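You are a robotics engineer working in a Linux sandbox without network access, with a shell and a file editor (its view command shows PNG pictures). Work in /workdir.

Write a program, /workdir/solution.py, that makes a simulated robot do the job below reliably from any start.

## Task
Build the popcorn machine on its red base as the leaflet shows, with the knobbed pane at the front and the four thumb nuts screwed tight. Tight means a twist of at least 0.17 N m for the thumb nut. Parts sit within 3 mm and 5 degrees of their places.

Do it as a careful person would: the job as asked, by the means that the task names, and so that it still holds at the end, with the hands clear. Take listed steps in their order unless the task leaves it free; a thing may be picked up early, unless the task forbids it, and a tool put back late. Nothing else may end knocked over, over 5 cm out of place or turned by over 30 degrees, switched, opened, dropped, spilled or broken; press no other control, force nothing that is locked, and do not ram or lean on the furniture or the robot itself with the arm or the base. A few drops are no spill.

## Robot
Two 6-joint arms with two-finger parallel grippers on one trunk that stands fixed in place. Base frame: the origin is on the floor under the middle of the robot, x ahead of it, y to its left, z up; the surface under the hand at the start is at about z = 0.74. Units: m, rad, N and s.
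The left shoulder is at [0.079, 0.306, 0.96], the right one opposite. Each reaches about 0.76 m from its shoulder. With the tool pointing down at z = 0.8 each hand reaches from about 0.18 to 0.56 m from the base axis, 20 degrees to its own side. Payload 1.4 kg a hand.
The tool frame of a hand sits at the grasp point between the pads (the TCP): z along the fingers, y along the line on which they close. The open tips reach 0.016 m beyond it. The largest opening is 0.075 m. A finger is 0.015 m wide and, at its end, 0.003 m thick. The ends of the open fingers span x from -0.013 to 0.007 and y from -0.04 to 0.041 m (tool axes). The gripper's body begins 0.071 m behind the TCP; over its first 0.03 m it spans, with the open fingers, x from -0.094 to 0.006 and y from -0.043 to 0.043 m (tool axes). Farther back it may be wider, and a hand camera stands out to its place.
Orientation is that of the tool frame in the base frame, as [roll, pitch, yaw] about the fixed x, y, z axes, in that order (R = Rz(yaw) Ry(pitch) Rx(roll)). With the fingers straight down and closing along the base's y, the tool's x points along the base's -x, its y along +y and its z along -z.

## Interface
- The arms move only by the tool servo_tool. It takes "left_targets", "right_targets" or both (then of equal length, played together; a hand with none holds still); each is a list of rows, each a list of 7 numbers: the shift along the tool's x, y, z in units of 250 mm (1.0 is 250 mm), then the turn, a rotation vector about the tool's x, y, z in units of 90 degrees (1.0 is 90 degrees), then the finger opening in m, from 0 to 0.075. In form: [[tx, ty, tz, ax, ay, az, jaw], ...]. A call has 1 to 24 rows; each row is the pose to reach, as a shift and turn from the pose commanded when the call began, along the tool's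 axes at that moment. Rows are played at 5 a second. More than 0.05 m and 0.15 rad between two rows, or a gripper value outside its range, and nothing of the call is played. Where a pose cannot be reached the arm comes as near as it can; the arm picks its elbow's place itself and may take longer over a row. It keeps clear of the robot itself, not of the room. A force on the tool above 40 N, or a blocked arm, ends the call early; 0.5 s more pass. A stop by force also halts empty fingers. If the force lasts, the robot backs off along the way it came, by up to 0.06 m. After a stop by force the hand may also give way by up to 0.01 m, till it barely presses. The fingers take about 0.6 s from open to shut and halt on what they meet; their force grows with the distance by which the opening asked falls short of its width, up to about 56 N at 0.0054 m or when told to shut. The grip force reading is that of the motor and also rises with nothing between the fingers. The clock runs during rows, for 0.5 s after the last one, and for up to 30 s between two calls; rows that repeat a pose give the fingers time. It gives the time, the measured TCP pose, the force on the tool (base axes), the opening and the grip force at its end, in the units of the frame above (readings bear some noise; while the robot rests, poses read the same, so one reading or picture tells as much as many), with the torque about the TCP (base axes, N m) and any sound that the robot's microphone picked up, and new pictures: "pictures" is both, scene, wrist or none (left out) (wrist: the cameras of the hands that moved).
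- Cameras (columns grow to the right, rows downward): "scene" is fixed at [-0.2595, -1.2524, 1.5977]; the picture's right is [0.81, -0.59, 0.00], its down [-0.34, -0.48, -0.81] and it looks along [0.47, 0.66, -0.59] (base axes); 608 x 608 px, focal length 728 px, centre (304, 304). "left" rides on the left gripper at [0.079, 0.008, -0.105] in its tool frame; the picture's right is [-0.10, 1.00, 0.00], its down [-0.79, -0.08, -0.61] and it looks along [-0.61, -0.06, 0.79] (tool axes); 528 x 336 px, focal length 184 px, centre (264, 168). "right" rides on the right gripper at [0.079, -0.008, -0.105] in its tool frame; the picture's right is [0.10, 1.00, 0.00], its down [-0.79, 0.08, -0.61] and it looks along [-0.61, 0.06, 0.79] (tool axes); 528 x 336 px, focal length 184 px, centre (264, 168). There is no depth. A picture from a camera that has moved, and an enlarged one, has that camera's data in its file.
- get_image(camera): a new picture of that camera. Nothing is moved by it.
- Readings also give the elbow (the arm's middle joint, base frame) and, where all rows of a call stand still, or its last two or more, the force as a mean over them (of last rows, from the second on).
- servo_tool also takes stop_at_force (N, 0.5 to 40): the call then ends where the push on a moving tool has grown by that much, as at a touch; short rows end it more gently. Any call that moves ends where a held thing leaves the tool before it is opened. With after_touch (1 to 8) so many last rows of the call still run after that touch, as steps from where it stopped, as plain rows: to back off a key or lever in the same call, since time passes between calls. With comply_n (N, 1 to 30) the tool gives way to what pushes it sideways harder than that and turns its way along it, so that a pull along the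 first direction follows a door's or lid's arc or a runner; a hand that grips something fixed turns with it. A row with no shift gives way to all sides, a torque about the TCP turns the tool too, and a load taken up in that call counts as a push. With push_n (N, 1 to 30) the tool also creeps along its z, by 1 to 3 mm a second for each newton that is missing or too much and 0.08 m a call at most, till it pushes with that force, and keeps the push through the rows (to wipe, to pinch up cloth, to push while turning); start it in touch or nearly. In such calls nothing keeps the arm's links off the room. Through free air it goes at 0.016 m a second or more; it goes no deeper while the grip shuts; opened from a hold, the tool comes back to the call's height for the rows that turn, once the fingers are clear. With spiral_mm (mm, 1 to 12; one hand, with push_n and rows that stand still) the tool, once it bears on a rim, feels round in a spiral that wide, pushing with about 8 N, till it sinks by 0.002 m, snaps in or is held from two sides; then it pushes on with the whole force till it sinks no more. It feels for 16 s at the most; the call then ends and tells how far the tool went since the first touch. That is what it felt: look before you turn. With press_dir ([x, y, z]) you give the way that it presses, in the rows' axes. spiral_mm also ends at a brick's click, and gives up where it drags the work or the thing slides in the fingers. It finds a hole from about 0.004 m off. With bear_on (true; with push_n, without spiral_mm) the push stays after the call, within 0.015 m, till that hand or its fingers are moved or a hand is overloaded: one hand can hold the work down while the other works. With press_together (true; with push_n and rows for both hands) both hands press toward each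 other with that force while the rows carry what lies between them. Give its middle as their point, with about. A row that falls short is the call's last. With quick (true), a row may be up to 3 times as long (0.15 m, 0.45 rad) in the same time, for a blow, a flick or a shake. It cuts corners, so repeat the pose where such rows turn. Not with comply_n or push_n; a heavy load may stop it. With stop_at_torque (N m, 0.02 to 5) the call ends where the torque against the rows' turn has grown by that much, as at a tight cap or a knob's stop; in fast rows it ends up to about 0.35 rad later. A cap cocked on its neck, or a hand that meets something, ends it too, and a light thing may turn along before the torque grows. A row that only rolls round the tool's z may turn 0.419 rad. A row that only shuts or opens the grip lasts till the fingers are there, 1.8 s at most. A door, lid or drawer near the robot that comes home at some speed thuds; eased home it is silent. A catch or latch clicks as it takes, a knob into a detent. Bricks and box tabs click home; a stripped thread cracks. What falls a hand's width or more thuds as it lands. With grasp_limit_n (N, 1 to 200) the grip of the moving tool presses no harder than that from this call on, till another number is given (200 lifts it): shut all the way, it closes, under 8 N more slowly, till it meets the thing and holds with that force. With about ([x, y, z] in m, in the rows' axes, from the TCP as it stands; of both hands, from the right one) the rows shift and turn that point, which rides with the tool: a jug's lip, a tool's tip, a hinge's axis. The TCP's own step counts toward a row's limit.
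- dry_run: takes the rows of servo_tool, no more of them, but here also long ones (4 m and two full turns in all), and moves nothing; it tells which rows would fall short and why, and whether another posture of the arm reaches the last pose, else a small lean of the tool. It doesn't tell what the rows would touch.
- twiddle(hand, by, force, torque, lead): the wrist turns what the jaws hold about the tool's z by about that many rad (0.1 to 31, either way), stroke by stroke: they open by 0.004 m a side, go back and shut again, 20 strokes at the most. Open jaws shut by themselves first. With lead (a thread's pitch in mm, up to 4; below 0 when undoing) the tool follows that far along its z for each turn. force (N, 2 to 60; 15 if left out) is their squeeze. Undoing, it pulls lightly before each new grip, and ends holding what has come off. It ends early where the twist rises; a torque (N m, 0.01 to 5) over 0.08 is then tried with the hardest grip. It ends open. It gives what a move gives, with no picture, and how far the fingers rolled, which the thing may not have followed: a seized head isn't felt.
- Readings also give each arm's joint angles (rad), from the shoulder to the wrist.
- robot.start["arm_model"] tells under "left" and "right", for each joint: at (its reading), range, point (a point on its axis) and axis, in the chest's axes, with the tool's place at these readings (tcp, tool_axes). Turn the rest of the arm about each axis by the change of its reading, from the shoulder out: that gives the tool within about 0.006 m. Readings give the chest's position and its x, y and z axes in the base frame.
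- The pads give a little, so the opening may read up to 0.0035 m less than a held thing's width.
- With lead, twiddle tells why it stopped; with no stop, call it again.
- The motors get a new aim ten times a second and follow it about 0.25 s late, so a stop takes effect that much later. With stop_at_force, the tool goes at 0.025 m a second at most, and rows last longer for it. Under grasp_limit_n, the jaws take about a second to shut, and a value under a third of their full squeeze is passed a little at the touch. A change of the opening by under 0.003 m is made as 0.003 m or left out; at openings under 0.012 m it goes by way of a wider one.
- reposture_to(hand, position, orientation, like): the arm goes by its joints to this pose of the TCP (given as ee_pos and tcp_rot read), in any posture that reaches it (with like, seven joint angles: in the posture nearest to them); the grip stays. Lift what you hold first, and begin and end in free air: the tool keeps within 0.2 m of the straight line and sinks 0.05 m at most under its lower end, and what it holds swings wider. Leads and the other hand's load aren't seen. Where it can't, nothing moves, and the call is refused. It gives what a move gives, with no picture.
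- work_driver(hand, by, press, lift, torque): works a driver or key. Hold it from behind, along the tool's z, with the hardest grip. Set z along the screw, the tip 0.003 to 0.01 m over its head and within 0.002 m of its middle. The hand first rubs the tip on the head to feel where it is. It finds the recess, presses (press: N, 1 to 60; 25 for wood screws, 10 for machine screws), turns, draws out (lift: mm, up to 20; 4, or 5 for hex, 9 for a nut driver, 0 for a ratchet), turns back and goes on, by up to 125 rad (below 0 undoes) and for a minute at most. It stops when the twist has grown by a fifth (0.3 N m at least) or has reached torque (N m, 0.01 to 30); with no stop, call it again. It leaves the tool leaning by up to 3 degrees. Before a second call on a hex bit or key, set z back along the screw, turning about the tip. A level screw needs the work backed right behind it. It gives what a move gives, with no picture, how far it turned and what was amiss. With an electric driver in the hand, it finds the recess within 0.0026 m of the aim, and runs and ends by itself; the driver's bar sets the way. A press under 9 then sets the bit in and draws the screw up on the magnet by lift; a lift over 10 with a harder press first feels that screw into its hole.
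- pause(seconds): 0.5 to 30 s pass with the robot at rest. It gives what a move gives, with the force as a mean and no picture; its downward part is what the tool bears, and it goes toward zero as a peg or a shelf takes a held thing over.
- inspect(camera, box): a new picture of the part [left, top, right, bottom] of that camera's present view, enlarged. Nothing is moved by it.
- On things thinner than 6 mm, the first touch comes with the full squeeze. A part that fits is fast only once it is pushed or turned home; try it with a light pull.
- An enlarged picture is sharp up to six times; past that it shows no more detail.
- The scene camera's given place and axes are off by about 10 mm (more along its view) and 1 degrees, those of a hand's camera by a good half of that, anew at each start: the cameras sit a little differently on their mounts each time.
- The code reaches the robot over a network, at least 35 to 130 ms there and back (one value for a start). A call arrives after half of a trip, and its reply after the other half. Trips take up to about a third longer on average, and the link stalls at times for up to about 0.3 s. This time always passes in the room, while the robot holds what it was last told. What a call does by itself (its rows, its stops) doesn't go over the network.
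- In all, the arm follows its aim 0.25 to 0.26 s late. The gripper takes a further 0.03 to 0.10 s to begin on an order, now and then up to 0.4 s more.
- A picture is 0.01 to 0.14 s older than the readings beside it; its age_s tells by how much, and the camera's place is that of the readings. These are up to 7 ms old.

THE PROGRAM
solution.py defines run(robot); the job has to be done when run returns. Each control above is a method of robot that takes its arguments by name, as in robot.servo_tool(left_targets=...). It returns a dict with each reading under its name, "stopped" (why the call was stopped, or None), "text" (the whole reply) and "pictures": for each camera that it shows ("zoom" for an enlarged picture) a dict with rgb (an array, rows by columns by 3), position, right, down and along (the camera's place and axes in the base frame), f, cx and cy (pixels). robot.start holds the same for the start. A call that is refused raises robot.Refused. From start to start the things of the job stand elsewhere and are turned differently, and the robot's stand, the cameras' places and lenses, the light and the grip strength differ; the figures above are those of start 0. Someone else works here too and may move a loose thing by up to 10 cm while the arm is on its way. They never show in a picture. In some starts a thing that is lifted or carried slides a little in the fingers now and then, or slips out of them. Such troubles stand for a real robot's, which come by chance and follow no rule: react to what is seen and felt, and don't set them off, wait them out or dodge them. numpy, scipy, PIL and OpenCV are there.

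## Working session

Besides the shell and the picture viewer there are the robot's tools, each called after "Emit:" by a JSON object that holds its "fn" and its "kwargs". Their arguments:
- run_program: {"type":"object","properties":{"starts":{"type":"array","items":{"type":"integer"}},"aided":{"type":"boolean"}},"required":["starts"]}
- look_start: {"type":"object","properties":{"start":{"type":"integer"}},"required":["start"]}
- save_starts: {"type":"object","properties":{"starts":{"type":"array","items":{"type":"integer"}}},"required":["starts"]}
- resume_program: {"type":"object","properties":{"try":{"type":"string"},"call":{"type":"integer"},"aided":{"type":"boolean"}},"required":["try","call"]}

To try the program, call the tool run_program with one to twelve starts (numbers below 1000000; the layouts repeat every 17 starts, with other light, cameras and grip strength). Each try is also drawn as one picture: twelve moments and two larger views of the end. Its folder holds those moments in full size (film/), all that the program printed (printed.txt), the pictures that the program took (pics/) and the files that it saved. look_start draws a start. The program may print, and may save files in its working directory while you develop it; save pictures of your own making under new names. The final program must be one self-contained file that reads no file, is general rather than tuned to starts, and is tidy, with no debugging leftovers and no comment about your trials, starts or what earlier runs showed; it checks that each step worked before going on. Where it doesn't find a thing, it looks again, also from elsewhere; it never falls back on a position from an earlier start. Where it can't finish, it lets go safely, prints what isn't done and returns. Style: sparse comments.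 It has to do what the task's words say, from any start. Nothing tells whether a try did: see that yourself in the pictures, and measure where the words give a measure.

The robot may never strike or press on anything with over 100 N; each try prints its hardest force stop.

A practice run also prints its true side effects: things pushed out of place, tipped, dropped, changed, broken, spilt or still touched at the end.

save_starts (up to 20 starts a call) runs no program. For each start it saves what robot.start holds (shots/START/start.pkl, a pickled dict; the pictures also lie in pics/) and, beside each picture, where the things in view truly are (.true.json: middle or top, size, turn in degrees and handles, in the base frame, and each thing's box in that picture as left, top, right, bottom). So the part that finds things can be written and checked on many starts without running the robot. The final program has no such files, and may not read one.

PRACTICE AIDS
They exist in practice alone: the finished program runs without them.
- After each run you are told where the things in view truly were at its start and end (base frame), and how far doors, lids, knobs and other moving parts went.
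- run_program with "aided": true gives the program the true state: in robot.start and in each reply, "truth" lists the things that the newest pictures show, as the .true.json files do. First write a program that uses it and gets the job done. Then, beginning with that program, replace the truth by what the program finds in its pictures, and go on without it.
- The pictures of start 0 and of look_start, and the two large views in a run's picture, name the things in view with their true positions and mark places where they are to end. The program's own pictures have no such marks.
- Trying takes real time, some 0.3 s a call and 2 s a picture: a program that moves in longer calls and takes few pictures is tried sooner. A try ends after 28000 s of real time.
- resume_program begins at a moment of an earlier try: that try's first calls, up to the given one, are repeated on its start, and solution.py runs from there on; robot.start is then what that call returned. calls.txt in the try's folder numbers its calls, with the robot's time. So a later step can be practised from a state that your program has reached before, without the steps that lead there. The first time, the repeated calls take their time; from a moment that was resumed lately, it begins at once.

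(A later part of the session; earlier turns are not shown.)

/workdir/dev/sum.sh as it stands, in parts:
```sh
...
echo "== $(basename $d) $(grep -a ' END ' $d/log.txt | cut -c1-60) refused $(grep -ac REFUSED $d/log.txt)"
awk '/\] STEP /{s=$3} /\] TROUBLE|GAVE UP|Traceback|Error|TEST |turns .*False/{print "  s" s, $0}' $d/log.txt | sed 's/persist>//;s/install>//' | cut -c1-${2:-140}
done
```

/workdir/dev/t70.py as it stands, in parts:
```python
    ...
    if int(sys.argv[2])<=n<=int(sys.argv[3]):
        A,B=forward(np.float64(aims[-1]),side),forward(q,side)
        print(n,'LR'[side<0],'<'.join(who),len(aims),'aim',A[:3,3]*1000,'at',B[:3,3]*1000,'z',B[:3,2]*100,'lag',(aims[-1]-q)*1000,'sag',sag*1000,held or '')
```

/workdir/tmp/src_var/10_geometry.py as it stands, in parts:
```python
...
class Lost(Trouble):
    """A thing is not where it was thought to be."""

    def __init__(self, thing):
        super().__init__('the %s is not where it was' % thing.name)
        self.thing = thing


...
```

```bash
cd /workdir; for s in 205 216 217 218 221 222; do echo == $s; grep -a "TEST\|TROUBLE\|turn over\|gap heater" runs/042_start$s/log.txt | sed 's/persist>//;s/install>//;s/ is not where it was//;s/array//' | cut -c1-110 | head -24; done; grep -a "TEST" runs/042_start21[45]/log.txt | cut -c14-130
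```

```text
== 205
[164] TEST TIP
[164] turn over right 15.56 0.0 85.0 28.0 57.0 [ 303.4 -701.5  783.4]
[173] gap heater 50.3
[185] TEST TRUE [('heater ring', ([ 302., -688.,  766.]), 90)]
[203] TEST TIPPED 0.02
[203] turn over right 4.79 89.0 20.0 35.0 34.0 [ 270.6 -696.6  751.2]
[212] gap heater 50.0
[225] TROUBLE the heater fetch:1690
[244] TROUBLE the heater fetch>pick>pick>grasp:1573
[273] TROUBLE the heater fetch>pick>pick>grasp:1573
[291] TROUBLE the heater fetch>pick>pick>grasp:1573
[308] TROUBLE the heater fetch>pick>pick>grasp:1573
[327] gap heater 51.0
[403] TEST TIP
[403] turn over right 14.94 0.0 91.0 28.0 63.0 [ 317.7 -653.7  792.9]
[424] TEST TRUE [('brass stirrer', ([ 312., -622.,  763.]), 112)]
[442] TEST TIPPED -0.39
[442] turn over right 5.75 113.0 31.0 44.0 38.0 [ 287.4 -483.8  754.5]
[464] TROUBLE the stirrer fetch:1690
== 216
[122] TEST TIP
[122] TEST TIP failed the cup
[122] TEST UPRIGHT 0.9999999347754209 wall 326 cpu 50 sim 139
[192] TEST TIP
[192] turn over right 15.84 0.0 85.0 28.0 57.0 [ 377.3 -608.5  783.3]
[203] gap heater 49.8
[215] TEST TRUE [('heater ring', ([ 374., -579.,  766.]), 90)]
[287] TEST TIPPED 0.01
[287] turn over right 4.88 89.0 23.0 44.0 23.0 [ 331.  -587.8  751.9]
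[297] gap heater 49.8
[310] TROUBLE the heater fetch:1690
[327] TROUBLE the heater fetch>pick>pick>grasp:1573
[344] TROUBLE the heater fetch>pick>pick>grasp:1573
[361] TROUBLE the heater fetch>pick>pick>grasp:1573
[378] TROUBLE the heater fetch>pick>pick>grasp:1573
[395] TROUBLE the heater fetch>pick>pick>grasp:1573
[415] gap heater 50.7
[488] TEST TIP
[488] turn over right 14.81 0.0 91.0 28.0 63.0 [ 392.7 -719.6  794.6]
[509] TEST TRUE [('brass stirrer', ([ 381., -671.,  751.]), 113)]
[527] TEST TIPPED -0.38
[527] turn over right 5.85 112.0 31.0 44.0 38.0 [ 344.4 -681.7  753.2]
[552] TROUBLE the stirrer fetch:1690
== 217
[122] TEST TIP
[122] TEST TIP failed the cup
[122] TEST UPRIGHT 0.999999774597188 wall 328 cpu 48 sim 150
[165] TEST TIP
[165] turn over right 15.62 0.0 85.0 28.0 57.0 [ 291.6 -689.4  783.3]
[174] gap heater 51.0
[186] TEST TRUE [('heater ring', ([ 286., -665.,  765.]), 90)]
[204] TEST TIPPED 0.01
[204] turn over right 4.84 89.0 11.0 40.0 38.0 [ 259.4 -667.6  747.4]
[214] gap heater 49.6
[227] TROUBLE the heater fetch:1690
[244] TROUBLE the heater fetch>pick>pick>grasp:1573
[261] TROUBLE the heater fetch>pick>pick>grasp:1573
[278] TROUBLE the heater fetch>pick>pick>grasp:1573
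[297] gap heater 51.0
[369] TEST TIP
[369] turn over right 14.76 0.0 91.0 28.0 63.0 [ 309.  -707.4  793.5]
[389] TEST TRUE [('brass stirrer', ([ 278., -683.,  763.]), 112)]
[407] TEST TIPPED -0.4
[407] turn over right 5.65 113.0 32.0 44.0 38.0 [ 260.5 -387.3  753. ]
[430] TROUBLE the stirrer fetch:1690
[445] TROUBLE the right arm was stopped on its way fetch>pick>pick>grasp>travel:939
== 218
[177] TEST TIP
[177] turn over right 15.72 0.0 85.0 28.0 57.0 [ 304.7 -711.6  783.2]
[186] gap heater 51.0
[198] TEST TRUE [('heater ring', ([ 298., -700.,  766.]), 90)]
[329] TEST TIPPED -0.03
[329] turn over left 6.33 92.0 25.0 20.0 47.0 [289.1 144.5 752.8]
[337] TROUBLE the heater fetch>turn_over>relay>pick>pick>grasp:1573
[409] turn over right 4.85 89.0 20.0 35.0 34.0 [ 266.9 -678.6  750.7]
[420] gap heater 49.3
[433] TROUBLE the heater fetch:1690
[452] gap heater 50.6
[529] TEST TIP
[529] turn over right 14.9 0.0 91.0 28.0 63.0 [ 342.3 -725.4  794.4]
[552] TEST TRUE [('brass stirrer', ([ 335., -710.,  751.]), 113)]
[570] TEST TIPPED -0.42
[570] turn over right 6.04 115.0 33.0 44.0 38.0 [ 263.6 -579.4  753.9]
[594] TROUBLE the stirrer fetch:1690
== 221
[164] TEST TIP
[164] turn over right 15.72 0.0 85.0 28.0 57.0 [ 246.3 -690.7  783.5]
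[174] gap heater 49.7
[187] TEST TRUE [('heater ring', ([ 251., -674.,  766.]), 90)]
[211] TEST TIPPED 0.03
[211] turn over right 7.3 88.0 41.0 nan 47.0 [ 251.6 -660.4  759. ]
[220] TROUBLE the heater fetch>turn_over>relay>pick>pick>grasp:1573
[230] turn over right 4.88 90.0 16.0 40.0 34.0 [ 229.1 -666.7  749.3]
[241] gap heater 50.5
[254] TROUBLE the heater fetch:1690
[271] TROUBLE the heater fetch>pick>pick>grasp:1573
[291] TROUBLE the heater fetch>pick>pick>grasp:1573
[311] gap heater 50.8
[415] TEST TIP
[415] turn over right 15.08 0.0 91.0 28.0 63.0 [ 217.9 -727.2  794.8]
[436] TEST TRUE [('brass stirrer', ([ 231., -694.,  763.]), 112)]
[454] TEST TIPPED -0.4
[454] turn over right 7.04 113.0 39.0 28.0 47.0 [ 247.  -650.1  756.3]
[476] TROUBLE the stirrer fetch:1690
== 222
[162] TEST TIP
[162] turn over right 15.59 0.0 85.0 28.0 57.0 [ 306.8 -705.4  783.8]
[171] gap heater 50.4
[184] TEST TRUE [('heater ring', ([ 306., -686.,  766.]), 90)]
[202] TEST TIPPED 0.02
[202] turn over right 4.8 89.0 22.0 44.0 23.0 [ 277.3 -476.1  752.4]
[212] gap heater 50.4
[225] TROUBLE the heater fetch:1690
[244] gap heater 50.5
[319] TEST TIP
[319] turn over right 14.96 0.0 91.0 28.0 63.0 [ 283.2 -618.2  791.7]
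[339] TEST TRUE [('brass stirrer', ([ 297., -593.,  763.]), 112)]
[357] TEST TIPPED -0.39
[357] turn over right 5.9 113.0 32.0 44.0 38.0 [ 268.9 -537.5  754.4]
[379] TROUBLE the stirrer fetch:1690
t214/log.txt:[121] TEST TIP
t214/log.txt:[121] TEST TIP failed the cup is not where it was
t214/log.txt:[121] TEST UPRIGHT 0.9999998722016119 wall 326 cpu 48 sim 144
t214/log.txt:[179] TEST DROP heater 2 0 lid [ 404.2 -311.1  781.3]
t214/log.txt:[183] TEST FELL [('heater ring', array([ 404., -292.,  756.]), 11)]
t215/log.txt:[120] TEST TIP
t215/log.txt:[120] TEST TIP failed the cup is not where it was
t215/log.txt:[120] TEST UPRIGHT 0.9999999051974438 wall 321 cpu 50 sim 135
t215/log.txt:[263] TEST DROP stirrer 2 0 lid [ 482.8 -335.7  785.3]
t215/log.txt:[267] TEST FELL [('brass stirrer', array([ 483., -245.,  763.]), 112)]
```

```bash
cd /workdir && for s in 215 220; do echo == $s; awk '/TEST DROP stirrer/{f=1} f' runs/042_start$s/log.txt | grep -av "view \|CHECK" | sed 's/persist>//;s/install>//;s/ is not where it was//;s/array//g;s/np.float64//g' | cut -c1-140 | head -$((s==215?14:70)); done
```

```text
== 215
[263] TEST DROP stirrer 2 0 lid [ 482.8 -335.7  785.3]
[267] TEST FELL [('brass stirrer', ([ 483., -245.,  763.]), 112)]
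[269] TROUBLE the stirrer fetch>pick>grip>send>send:755
[274]    fit 0274_53 stirrer/r 0.55 0.50 [  -7.6   -0.8   -7.6 -164.   -58.7   95.2]
[279] locate stirrer [((0.0), ([ 18.4, -13.4,  15.4])), ((0.02), ([16.4, 53.3, 29.2]))]
[280]    fit 0280_54 stirrer/r 0.00 0.00 [  -8.6   -7.3   40.   369.5 -196.6   35.3]
[285] locate lid [((0.05), ([21.9, 89. , -0.8]))]
[286]    fit 0286_55 lid/r 0.76 0.86 [ -0.9  -0.   -0.5 -20.1  22.1   2.9]
[286] heap lid [ 460.9 -366.5  737.5] 0.9995121463047903
[289] locate stirrer [((0.0), ([-15. , -40.2,   7.3])), ((0.0), ([40.4,  3.4, 29.1]))]
[290]    fit 0290_56 stirrer/r 0.55 0.50 [-2.  -0.3  0.   0.9 -7.5  2.8]
[290] heap stirrer [ 464.7 -374.8  730.7] 0.9845008755678752
[290] direct stirrer inf
[291] TROUBLE the stirrer could not be brought within reach fetch:1715
== 220
[453] TEST DROP stirrer 2 0 lid [ 337.8 -660.   780.2]
[457] TEST FELL [('brass stirrer', ([ 384., -689.,  763.]), 112)]
[459] TROUBLE the stirrer fetch>pick>grip>send>send:755
[464]    fit 0464_99 stirrer/r 0.00 0.54 [  -9.4    0.5   -0.9    5.    -5.4 -128.4]
[471]    fit 0471_100 stirrer/l 0.00 0.30 [ 11.8  15.8  -6.9  14.7  -4.8 146.6]
[474] locate stirrer [((0.09), ([16.8,  2.7,  0.2])), ((0.47), ([ 4.9,  7.7, 21.3]))]
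[477] locate stirrer [((0.1), ([ -1.7,  -7.2, -21.3])), ((0.47), ([ 0.3,  1.2, -1.4])), ((0.49), ([ 0.4,  0.9, -1.8]))]
[477] turn over right 12.65 112.0 75.0 10.0 47.0 [503.1 -72.7 761.7]
[482]    fit 0482_101 stirrer/r 0.51 0.91 [-1.1 -0.7 -0.3  0.3  0.5  7. ]
[485]    fit 0485_102 stirrer/r 0.55 0.92 [ 0.2 -1.1  0.1 -0.   0.1 -6.4]
[487] gap stirrer 16.8
[491]    fit 0491_103 stirrer/r 0.49 0.76 [-0.6  0.1  0.9 14.2 18.7 36.6]
[494]    fit 0494_104 stirrer/r 0.57 0.85 [  0.1  -1.   -0.3 -26.7 -13.8  45.4]
[501] TROUBLE the stirrer fetch:1690
[506]    fit 0506_105 stirrer/r 0.00 0.00 [-5.9 -8.8  3.3 -3.6  2.4 39.2]
[512]    fit 0512_106 stirrer/l 0.00 0.40 [ 11.3   5.6   3.2   4.8   6.8 -41.2]
[514] locate stirrer [((0.15), ([33.5,  0.1, -0.1])), ((0.42), ([21.4, -1.2, 21.6]))]
[517] locate stirrer [((0.07), ([ 10.5,   2.8, -21.3])), ((0.54), ([ 0.1,  1. , -2. ])), ((0.54), ([ 0.1,  1. , -2. ]))]
[517] turn over right 14.29 114.0 87.0 20.0 47.0 [485.8 -87.3 762.6]
[522]    fit 0522_107 stirrer/r 0.59 0.80 [ 1.1 -1.3 -0.5  1.1 -0.1 -8.4]
[524]    fit 0524_108 stirrer/r 0.56 0.70 [ 0.8 -1.  -0.5  0.5 -0.1 -2.6]
[526] gap stirrer 16.8
[529]    fit 0529_109 stirrer/r 0.44 0.67 [ -0.1  -0.7   0.1  15.1 -13.1  35.1]
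[531]    fit 0531_110 stirrer/r 0.61 0.61 [-0.4 -0.8  0.3 -7.5 15.5 37.8]
[538] TROUBLE the stirrer fetch:1690
[543]    fit 0543_111 stirrer/r 0.00 0.40 [-3.5 -3.7 -0.   8.7  2.8 51.2]
[549]    fit 0549_112 stirrer/l 0.00 0.25 [  0.4  -2.7   2.9  -0.9   7.6 -20.8]
[551] locate stirrer [((0.15), ([13.2,  5.2,  0.1])), ((0.35), ([ 3.6, -0.1, 21. ]))]
[554] locate stirrer [((0.1), ([  6.5,   1.2, -21.1])), ((0.5), ([-0.2, -0.5, -2.3])), ((0.5), ([-0. , -0.5, -2.5]))]
[554] turn over right 12.78 114.0 77.0 10.0 47.0 [504.7 -76.8 763. ]
[559]    fit 0559_113 stirrer/r 0.62 0.87 [ 0.4  1.9 -0.2  0.3 -0.3  4.2]
[561]    fit 0561_114 stirrer/r 0.61 0.85 [ 0.1  0.3 -0.1  0.1 -0.1  2. ]
[563] gap stirrer 16.8
[566]    fit 0566_115 stirrer/r 0.64 0.95 [ -1.3   2.    1.   -4.6   7.9 -83.4]
[568]    fit 0568_116 stirrer/r 0.39 0.92 [  -3.7    0.1    2.8 -157.6  444.4   30.2]
[570]   ! servo_tool {'stopped': 'stopped in row 10 (right hand): the arm was blocked (hand on something outside); the commanded pose is now
[570]   HELD [  3.    0.2 -12.5  38.  -13.  -18. ] [  0.3 -10.1  -1.9  -1.1  -0.6   0.4] [  0.3 -10.1  -1.9  -1.1  -0.6   0.4] 0
[571] TROUBLE the right arm is held back fetch>turn_over>relay>set_down>reach:801
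[573] turn over right 16.84 78.0 104.0 73.0 47.0 [ 490.2 -107.2  764.1]
[575]    fit 0575_117 stirrer/r 0.00 0.68 [   3.1    3.    -7.2  141.4 -239.8   55.1]
[582] TROUBLE the stirrer fetch:1690
[587]    fit 0587_118 stirrer/r 0.00 0.43 [  6.4 -10.2  -2.    0.3  -7.7  80.2]
[593]    fit 0593_119 stirrer/l 0.63 0.85 [ 10.  -21.2  -2.   -4.7  -7.4 243. ]
[598] locate stirrer [((0.12), ([  1.7,  11.7, -16.1])), ((0.45), ([-2.2,  4.1,  1.4])), ((0.49), ([-1.2,  3.9, -0.9]))]
[599] TROUBLE the stirrer fetch>turn_over:1790
[605]    fit 0605_120 stirrer/r 0.64 0.84 [ 0.5  3.7  0.5 -1.  -1.   6.3]
[610] locate stirrer [((0.07), ([  5.5,   8.7, -16.1])), ((0.48), ([-2.6,  0.2,  3.4])), ((0.48), ([-2. ,  1.2,  2.2]))]
[610] turn over right 12.67 113.0 76.0 10.0 47.0 [444.4 -88.9 764.4]
[615]    fit 0615_121 stirrer/r 0.61 0.86 [ 1.  -2.3 -0.8 -0.5  0.6 -2.1]
[617]    fit 0617_122 stirrer/r 0.60 0.84 [ 0.5 -0.2 -0.   0.3  0.5 -0.8]
[619] gap stirrer 16.8
[622]    fit 0622_123 stirrer/r 0.00 0.63 [   2.7    0.3  -25.1  154.8 -407.3   17.9]
[624]    fit 0624_124 stirrer/r 0.00 0.62 [  12.4    6.4  -13.1  180.1 -418.2   -4.8]
[631] TROUBLE the stirrer fetch:1690
[636]    fit 0636_125 stirrer/r 0.00 0.37 [ 20.8  17.2   5.   -8.   20.6 -40.7]
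[643]    fit 0643_126 stirrer/l 0.00 0.50 [ -3.5   5.4  -0.2 -14.4   2.2 134.5]
[646] locate stirrer [((0.13), ([15.7,  8. , -0.1])), ((0.4), ([ 3.2,  2.7, 21.4]))]
[649] locate stirrer [((0.07), ([ 12.4,  11.8, -21.3])), ((0.55), ([-0.4,  4.5, -2.6])), ((0.52), ([-0.4,  4.7, -2.8]))]
[649] turn over right 11.14 112.0 65.0 0.0 47.0 [ 519.3 -120.1  761.1]
[654]    fit 0654_127 stirrer/r 0.59 0.86 [  1.4  -3.3  -0.6  -0.9   0.5 -14.7]
[657]    fit 0657_128 stirrer/r 0.52 0.87 [ 0.1  0.9 -0.2 -0.3  0.1  0.2]
[661] gap stirrer 16.8
[663]    fit 0663_129 stirrer/r 0.70 0.92 [-0.6  0.   0.4 -6.8  8.6  1.9]
[665]    fit 0665_130 stirrer/r 0.54 0.86 [-0.2  0.1 -0.1  1.2 -4.  11. ]
[672] TROUBLE the stirrer fetch:1690
[677]    fit 0677_131 stirrer/r 0.00 0.21 [ 16.4  -0.8   3.7   0.1 -10.8 -77.3]
[684]    fit 0684_132 stirrer/l 0.00 0.14 [-11.4  -0.2   0.    1.8  18.2  86.1]
[687] locate stirrer [((0.12), ([24.1,  6.3,  0.4])), ((0.36), ([12.5,  5. , 21.2]))]
[690] locate stirrer [((0.05), ([  9.3,   4.5, -21.1])), ((0.36), ([ 1.2,  0.7, -1.8])), ((0.33), ([ 1.3,  0.8, -1.9]))]
[690] turn over right 14.28 113.0 87.0 20.0 47.0 [495.4 -87.3 764. ]
```

```bash
cd /workdir && for r in 205:225:310 216:310:400; do IFS=: read s a b <<<$r; echo == $s; awk -v a=$a -v b=$b -F'[][]' '$2>=a && $2<b' runs/042_start$s/log.txt | grep -av "view \|CHECK\|direct" | sed 's/persist>//;s/install>//;s/ is not where it was//;s/array//g;s/np.float64//g' | cut -c1-140 | head -16; done; echo == 220;  awk -F'[][]' '$2>=690' runs/042_start220/log.txt | grep -av "view \|CHECK\|direct\|locate" | sed 's/persist>//;s/install>//;s/ is not where it was//;s/array//g;s/np.float64//g' | cut -c1-120 | head -24; python - <<'E'
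import cv2,glob,numpy as np
ims=[]
for s,a in((205,226),(216,311)):
    fs=sorted(glob.glob('/workdir/runs/042_start%d/fits/*.jpg'%s));fs=[f for f in fs if int(f.split('/')[-1][:4])>a][:4];print([f[-12:] for f in fs])
    ims.append(np.hstack([cv2.resize(cv2.imread(f),(440,280)) for f in fs]))
cv2.imwrite('/workdir/tmp/x.png',np.vstack(ims))
E
```

```text
== 205
[225] TROUBLE the heater fetch:1690
[230]    fit 0230_27 heater/r 0.38 0.82 [ -0.7  -1.    7.9 -13.9  -3.7 154.3]
[235] locate heater [((0.52), ([59.6, 24.7, -4.9])), ((0.37), ([71.2, 18.7, 18.8]))]
[242]    fit 0242_28 heater/r 0.00 0.38 [-6.1 -6.4  2.6  0.6  2.7 79.2]
[244] TROUBLE the heater fetch>pick>pick>grasp:1573
[249]    fit 0249_29 heater/r 0.00 0.00 [  8.1   0.5  -4.5   0.9   2.6 -88.5]
[256]    fit 0256_30 heater/l 0.00 0.04 [-9.5 -5.9 -3.2 -7.5  4.3 72.3]
[259] locate heater [((0.42), ([84.8, 35.1, -6.7])), ((0.21), ([71.4, 42.3, 16.6]))]
[262] locate heater [((0.43), ([1.4, 2.3, 2.7])), ((0.26), ([ 3. , -9.1, 23. ]))]
[268]    fit 0268_31 heater/r 0.45 0.98 [-0.4 -0.1  1.3 -0.4 -0.3 10.5]
[271]    fit 0271_32 heater/r 0.00 1.00 [ 0.6  1.6 -1.3  7.4  5.2 11. ]
[273] TROUBLE the heater fetch>pick>pick>grasp:1573
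[278]    fit 0278_33 heater/r 0.41 0.95 [-1.2 -2.  -0.3  1.5 -0.1  8.6]
[283] locate heater [((0.38), ([ 3.2,  0.7, -2.9])), ((0.13), ([ 7.7, -1.7, 19.2]))]
[289]    fit 0289_34 heater/r 0.00 1.00 [ 0.  -2.8 -1.1 -1.3  0.5 17.9]
[291] TROUBLE the heater fetch>pick>pick>grasp:1573
== 216
[310] TROUBLE the heater fetch:1690
[315]    fit 0315_32 heater/r 0.63 0.92 [ -0.1   3.4  10.    0.   -4.3 -10.6]
[320] locate heater [((0.63), ([ 2. , -0.7, -2. ])), ((0.15), ([ -0. , -10.9,  16. ]))]
[325]    fit 0325_33 heater/r 0.00 0.85 [ 0.2  0.5 -1.9 -0.9 16.6 74.6]
[327] TROUBLE the heater fetch>pick>pick>grasp:1573
[332]    fit 0332_34 heater/r 0.67 0.72 [ -1.1   0.5   3.   -3.8 -13.6 -30.8]
[337] locate heater [((0.53), ([ 0.5, -2.2, -4.8])), ((0.14), ([-10.9,   2. ,  14.5]))]
[342]    fit 0342_35 heater/r 0.00 0.98 [  1.7   5.2  -0.4  -5.1  -0.8 -36.8]
[344] TROUBLE the heater fetch>pick>pick>grasp:1573
[349]    fit 0349_36 heater/r 0.68 0.99 [-0.5  2.9  5.7 -0.6 -4.1  6.1]
[354] locate heater [((0.54), ([ 2.6, -1. , -7.7])), ((0.19), ([ 6.9, -4.4, 12.6]))]
[359]    fit 0359_37 heater/r 0.00 0.93 [ 0.6 -0.7  1.2 -2.2  4.1  2.5]
[361] TROUBLE the heater fetch>pick>pick>grasp:1573
[366]    fit 0366_38 heater/r 0.56 0.95 [-2.8  1.1  4.8  3.8  9.3 14.2]
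[371] locate heater [((0.58), ([ 1.2, -1.2, -1.2])), ((0.14), ([ -0.2, -11.4,  14.6]))]
[376]    fit 0376_39 heater/r 0.00 0.93 [-3.2  2.7 -1.6 -2.4  1.4 -0.3]
== 220
[690] turn over right 14.28 113.0 87.0 20.0 47.0 [495.4 -87.3 764. ]
[695]    fit 0695_133 stirrer/r 0.58 0.80 [-0.8 -0.1 -1.6  9.  -0.6  4.6]
[697]    fit 0697_134 stirrer/r 0.51 0.54 [ 0.1  0.3  0.1  0.5  0.3 -2.8]
[699] gap stirrer 16.8
[702]    fit 0702_135 stirrer/r 0.42 0.77 [  -0.6    3.1    0.9  -76.4  105.6 -116.9]
[704]    fit 0704_136 stirrer/r 0.42 0.86 [  -4.    -2.     0.8 -108.5   88.9  -52.5]
[711] TROUBLE the stirrer fetch:1690
[719]    fit 0719_137 stirrer/r 0.00 0.05 [ -3.4  -1.2   2.8   2.6 -18.9  97.9]
[725]    fit 0725_138 stirrer/l 0.00 0.27 [-1.8 13.6  4.1  3.7  6.1 49.4]
[730] turn over right 13.43 113.0 76.0 10.0 47.0 [449.8 -86.4 763.4]
[735]    fit 0735_139 stirrer/r 0.60 0.73 [-0.3  1.7 -0.2  0.5  0.7 -5.8]
[737]    fit 0737_140 stirrer/r 0.49 0.73 [ 0.1 -0.1 -0.   0.3  0.3 -0.3]
[741] gap stirrer 17.0
[743]    fit 0743_141 stirrer/r 0.52 0.76 [ -2.    1.3   0.8 -21.   23.2 -81.6]
[745]    fit 0745_142 stirrer/r 0.54 0.84 [ -1.9   1.7  -0.2  44.2   3.  -56.4]
[752] TROUBLE the stirrer fetch:1690
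[758]    fit 0758_143 stirrer/r 0.00 0.00 [-23.5 -11.5   0.2  -3.6  -8.1 -53.8]
[765]    fit 0765_144 stirrer/l 0.00 0.49 [15.3 -4.8 -0.7  5.4 -5.2  8. ]
[770] turn over right 11.45 113.0 66.0 0.0 47.0 [496.2 -80.4 762.8]
[775]    fit 0775_145 stirrer/r 0.64 0.88 [-0.  -2.4 -0.6  0.2  0.8  0.4]
[777]    fit 0777_146 stirrer/r 0.61 0.87 [ 0.   1.2  0.1  0.5  0.4 -1.6]
[779] gap stirrer 17.0
[781] TROUBLE the stirrer fetch>turn_over>relay>pick>pick>reach>line>steer>send>send:755
[786]   ! servo_tool {'heard': 'thud, thud'}
['/0230_27.jpg', '/0242_28.jpg', '/0249_29.jpg', '/0256_30.jpg']
['/0315_32.jpg', '/0325_33.jpg', '/0332_34.jpg', '/0342_35.jpg']
```

View /workdir/tmp/x.png

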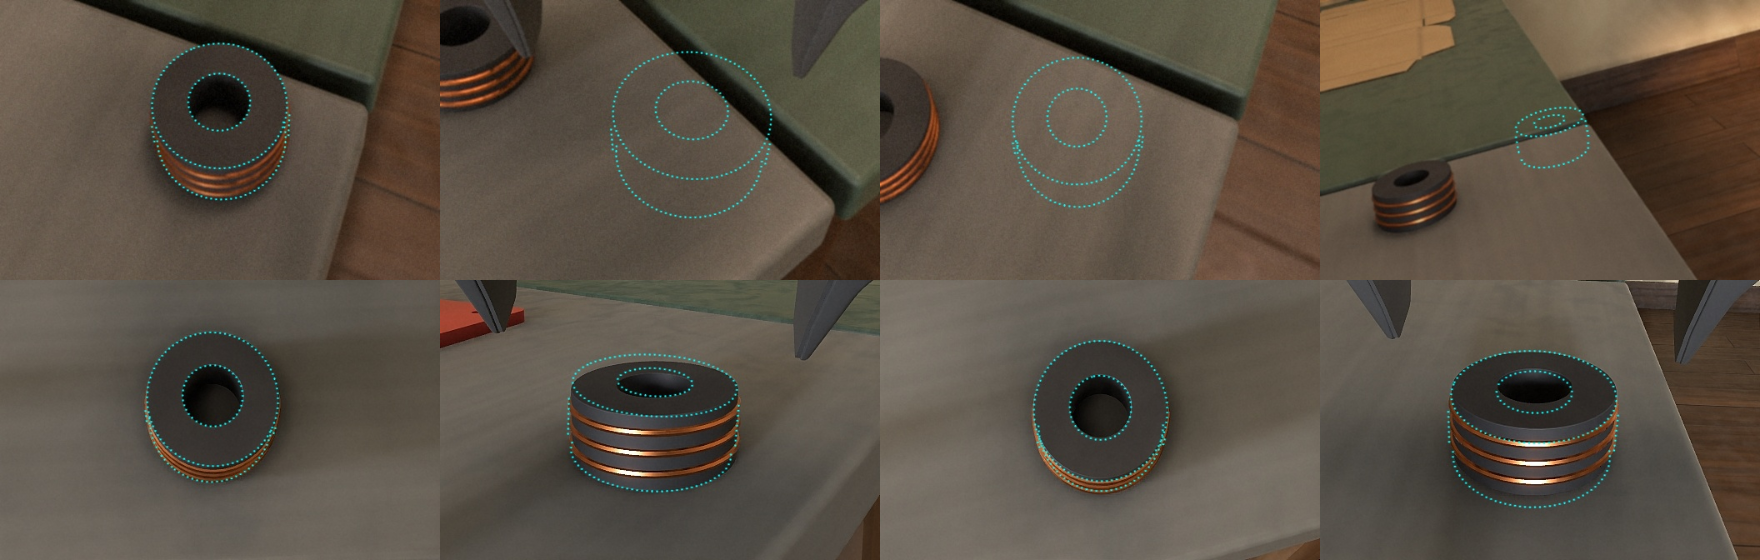

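```bash
cd /workdir && ls && wc -l src/*.py && cat src/80_job.py
```

```text
__pycache__
build.sh
dev
final.py
pics
runs
shots
solution.py
src
src_bak12
src_bak13
src_bak14
src_bak15
src_bak16
src_bak17
start0
tmp
   181 src/10_geometry.py
   259 src/20_shapes.py
   186 src/30_vision.py
   185 src/40_arm.py
   138 src/50_world.py
    52 src/60_survey.py
   115 src/62_search.py
   100 src/64_kinds.py
   187 src/70_scene.py
   227 src/74_handling.py
   302 src/76_moving.py
   210 src/78_assembly.py
   114 src/79_screwing.py
   237 src/80_job.py
  2493 total


# ---------------------------------------------------------------- the job

ATTEMPTS = 12
SETBACKS = (Trouble, ValueError, IndexError)


def clear_enough(thing, score):
    """Whether a score from the search means that the thing is there; small parts score low."""
    return score > {'nut': 0.15, 'stirrer': 0.18, 'heater': 0.2}.get(thing.name, 0.25)


class Job(Screwing):
    """Goes through the leaflet, checking each step and recovering from setbacks."""

    def seat(self, goal, depth):
        """Fit the held part at its goal, which lies this far below where it first meets its seat."""
        thing, rim = self.right.held, up(depth) @ goal
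        self.approach(rim, depth)
        for attempt in range(4):
            if thing.name == 'post':
                started = self.tuck(rim, attempt)
            elif thing.kind.passable:
                started = self.slot(rim, attempt)
            else:
                aside = 0.0025 * (attempt > 0) * turn(2, 2.1 * attempt + 5 * self.doubt) @ X
                over = up(-0.004) @ self.hover(pose(aside + 0.004 * Z) @ rim)
                started = not self.mates or self.settle(over, 0.003)
            if started and self.sink(pose(self.lean(goal[:3, 3]) * (thing.name != 'roof')) @ goal, 1 if thing.kind.level > 0.06 else 4):
                return
            self.bear(between(self.where(), up(0.008) @ rim, 4 + int(depth / 0.01)))
        raise Trouble('the %s did not go in' % thing.name)

    def misfit(self, thing, goal):
        """How far a part on the base is from its goal; under 1 will do."""
        middle = thing.shape.hull[:, 2].max() / 2 * Z
        shift = (apply(thing.local, middle) - apply(goal, middle) - self.lean(apply(goal, middle))) @ goal[:3, :3]
        askew = wrap(yaw_of(inv(goal) @ thing.local), thing.shape.period) if thing.shape.period and thing.name != 'stirrer' else 0
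        play = (7, 4.5) if thing.kind.passable else {'lid': 2.7, 'nut': 7}.get(thing.name, 4.5)
        return max(norm(shift[:2] / play) / MM, shift[2] / (0.003 if self.mates or thing.name == 'post' else 0.002), -shift[2] / 0.005,
                   norm(thing.local[:2, 2]) / (0.02 if thing.name == 'pan' else 0.09), abs(askew) / (0.2 if thing.name == 'post' else 0.07))

    def sits(self, thing, goal):
        """Whether a part has come to rest at its goal; before saying no, both cameras look again from new places."""
        for again in (False, True):
            for arm in (self.right, self.left) * again:
                self.rest(self.left)
                self.view(arm, thing, thing.points()[::6], 0.2)
            try:
                self.sight(thing)
            except Lost:
                if again:
                    raise
                continue
            log('PLACED', thing.name, diff(thing.local, goal) * 1000, round(self.misfit(thing, goal), 2))
            if self.misfit(thing, goal) < 1:
                return True
        return False

    def install(self, thing, goal, depth):
        if thing.name == 'nut':
            if thing.carrier is not self.base or not thing.turns or norm(diff(thing.local, goal)[:2]) > 0.008:
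                self.fetch(thing, turned(up(0.005) @ goal, 0), depth, self.stroke_costs(goal))
                self.start_nut(goal, depth)
            self.tighten(thing, goal)
        elif thing.carrier is not self.base or self.misfit(thing, goal) > 1:
            goal = self.fetch(thing, turned(goal, thing.shape.period), depth)
            self.seat(goal, depth)
            self.let_go(self.right, self.base)
        if thing.turns < RUN_DOWN and not self.sits(thing, goal):
            raise Trouble('the %s does not sit right' % thing.name)
        thing.fitted, thing.goal = True, goal
        thing.local = pose((thing.local - goal)[:3, 3] * (1, 1, 0) * (thing.name in ('roof', 'nut'))) @ goal
        self.rest(self.left)

    def back_off(self):
        for arm in sorted((self.left, self.right), key=lambda arm: bool(arm.held)):
            arm.sag = arm.sag * bool(arm.held)
            for _ in range(6 if arm.held else 2):
                if self.clearance(arm, arm.q, arm.gap, load=arm.held and (arm.held, arm.held.local))[0] > 0.012:
                    break
                arm.line(up(0.03) @ arm.pose() if arm.held else arm.pose() @ up(-0.03))

    def nearest_first(self, place):
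        return sorted((self.left, self.right), key=lambda arm: norm(place - shoulder(arm.side)))

    def confirm(self, thing, T):
        """Take a close look at a loose thing that may be at T, and see how it lies; False if it is not there."""
        before = thing.carrier, thing.local
        thing.put(T)
        for arm in self.nearest_first(T[:3, 3]):
            try:
                self.view(arm, thing, thing.points()[::6], 0.16)
            except Trouble:
                continue
            picture = arm.close_up(thing.points(0.025))
            shot('posture_%d' % Spy.n, picture)
            score, seen_at = Survey(self, [picture]).locate(thing)
            shown = clear_enough(thing, score) and thing.distance(apply(seen_at, thing.shape.hull)).min() < 0.005
            thing.put(seen_at if shown else T)
            if self.leans(thing):
                shown = self.look(arm, thing) or shown
            if shown:
                return True
            self.rest(arm)
            break
        thing.carrier, thing.local = before
        return False

    def search(self, thing):
        """Look for a thing where it was, then round about there, then all over the table."""
        place, pictures, wrong = thing.pose()[:3, 3], [], []
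        if thing.carrier is None:
            place = np.r_[place[:2], self.table]
        arms = self.nearest_first(place)
        for arm in arms:
            self.rest(arm)
            arm.jaw = arm.jaw if arm.held else OPEN
        for arm in arms:
            try:
                self.view(arm, thing, around(place + 0.05 * Z, 0.03), 0.28)
            except Trouble:
                continue
            pictures.append(arm.close_up(around(place, 0.13)))
            shot('lost_%d' % Spy.n, pictures[-1])
            shown = self.look(arm, thing, 2 * NUDGED)
            self.rest(arm)
            if shown and thing.name in TUMBLERS and thing.carrier is None:
                self.confirm(thing, thing.pose())
            if shown:
                return
        for shift in (None, 0, 0.15):
            for arm in arms * (shift is not None):
                pictures += self.sweep(arm, shift)
                self.rest(arm)
            for _ in range(2):
                score, T = Survey(self, pictures).locate(thing, wrong)
                if clear_enough(thing, score) and T[2, 2] > 0.9 and thing.name not in TUMBLERS:
                    return thing.put(T)
                if score < 0.07 or thing.kind.passable:
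                    break
                if self.confirm(thing, T):
                    return
                wrong.append(Thing('wrong place', thing.shape, T))
        raise Trouble('the %s was not found again' % thing.name)

    def refind(self, thing):
        if isinstance(thing.carrier, Arm):
            self.travel(thing.carrier, thing.carrier.joints(up(0.02) @ thing.carrier.pose())[0])
            return
        if thing.dropped:
            below = upright((*thing.pose()[:2, 3], self.table + thing.kind.floor), yaw_of(thing.pose()))
            thing.local, thing.dropped = thing.home if norm((below - thing.home)[:2, 3]) < 0.02 else below, False
        self.search(thing)
        for other in (*self.touching(thing), thing):
            if self.touching(other):
                self.confirm(other, other.pose())
                log('heap', other.name, other.pose()[:3, 3] * 1000, other.pose()[2, 2])

    def persist(self, action, *arguments):
        """Carry a step through, getting clear and looking again whenever it fails."""
        lost = None
        for attempt in range(ATTEMPTS):
            self.doubt = min(0.2 * attempt, 0.8)
            try:
                if attempt:
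                    self.back_off()
                if lost:
                    self.refind(lost)
                    lost = None
                return action(*arguments)
            except (*SETBACKS, self.right.robot.Refused) as trouble:
                log('TROUBLE', trouble, where_from(self))
                print('Setback:', trouble)
                lost, last = getattr(trouble, 'thing', lost), trouble
        raise Trouble(last)

    def steps(self):
        """The leaflet's steps: part, its place on the base (mm), its turn, and how deep it goes in (mm)."""
        for name, z, depth in (('pan', -4, 58.5), ('heater', -0.8, 55), ('pot', 20.5, 34), ('stirrer', 24.6, 30), ('lid', 64.5, 4)):
            if min(self.take_costs(arm, self.named(name)[0]).min() for arm in (self.left, self.right)) == np.inf:
                self.persist(self.bring_base)
            yield name, (0, 0, z), 0, depth
        self.persist(self.bring_base)
        self.persist(self.keep_in_reach, self.named('roof')[0], up(0.13), 0.017)
        sockets = sorted(SOCKETS, key=lambda at: -norm(apply(self.base.pose(), np.r_[at, 0] * MM) - shoulder(-1)))
        yield from (('post', (*at, -27), 0, 27) for at in sockets)
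        yield from (('narrow pane', (way * sockets[0][0], 0, 0), PI / 2, 130) for way in (1, -1))
        yield from (('wide pane', (0, 65, 0), 0, 130), ('knobbed pane', (0, -65, 0), 0, 130), ('roof', (0, 0, 130), 0, 17))
        yield from (('nut', (*at, 138), 0, 9) for at in sockets)
        yield from (('cup', (0, 36, 119.7), 0, 18.3), ('sign', (0, -10, 143), 0, 15))

    def step(self, name, at, yaw, depth):
        thing = min((thing for thing in self.named(name) if not thing.fitted),
                    key=lambda thing: (name == 'nut' and min(self.take_costs(self.right, thing).min(), self.take_costs(self.left, thing).min() + 1),
                                       thing.pose()[0, 3]))
        goal = upright(np.array(at) * MM, yaw)
        self.mates = [mate for mate in self.things if mate.fitted and mate.name in WOBBLE
                      and mate.distance(apply(self.base.pose() @ goal, thing.shape.hull)).min() < 0.011]
        if name == 'nut':
            self.mates = [*self.named('roof'), Thing('stud', stud_shape(), goal, self.base)]
        self.persist(self.install, thing, goal, depth * MM)

    def put_back(self, arm):
        """Set a held thing down where it was taken, or failing that on whatever is below it."""
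        if arm.held and self.doubt < 0.3:
            self.rest(self.other(arm))
            self.set_down(arm, arm.held.home)
        elif arm.held:
            arm.line(up(self.table - arm.held.points()[:, 2].min()) @ arm.pose(), 0.005, stop_at_force=8)
            self.let_go(arm)

    def withdraw(self):
        """Put down whatever is still held and take both hands away."""
        for action in (self.put_back, self.rest):
            for arm in (self.left, self.right):
                try:
                    self.persist(action, arm)
                except Trouble as trouble:
                    print('While withdrawing:', trouble)


def run(robot):
    job = Job(robot)
    try:
        job.learn()
        for step in job.steps():
            job.step(*step)
    except (*SETBACKS, robot.Refused) as trouble:
        print('Stopped:', trouble)
    job.withdraw()
    left = [thing.name for thing in job.things if thing.kind and not thing.fitted and thing.name != 'base']
    if left or not job.named('nut'):
        print('Not done:', ', '.join(left) or 'everything')
    else:
        print('The popcorn machine is built.')
```

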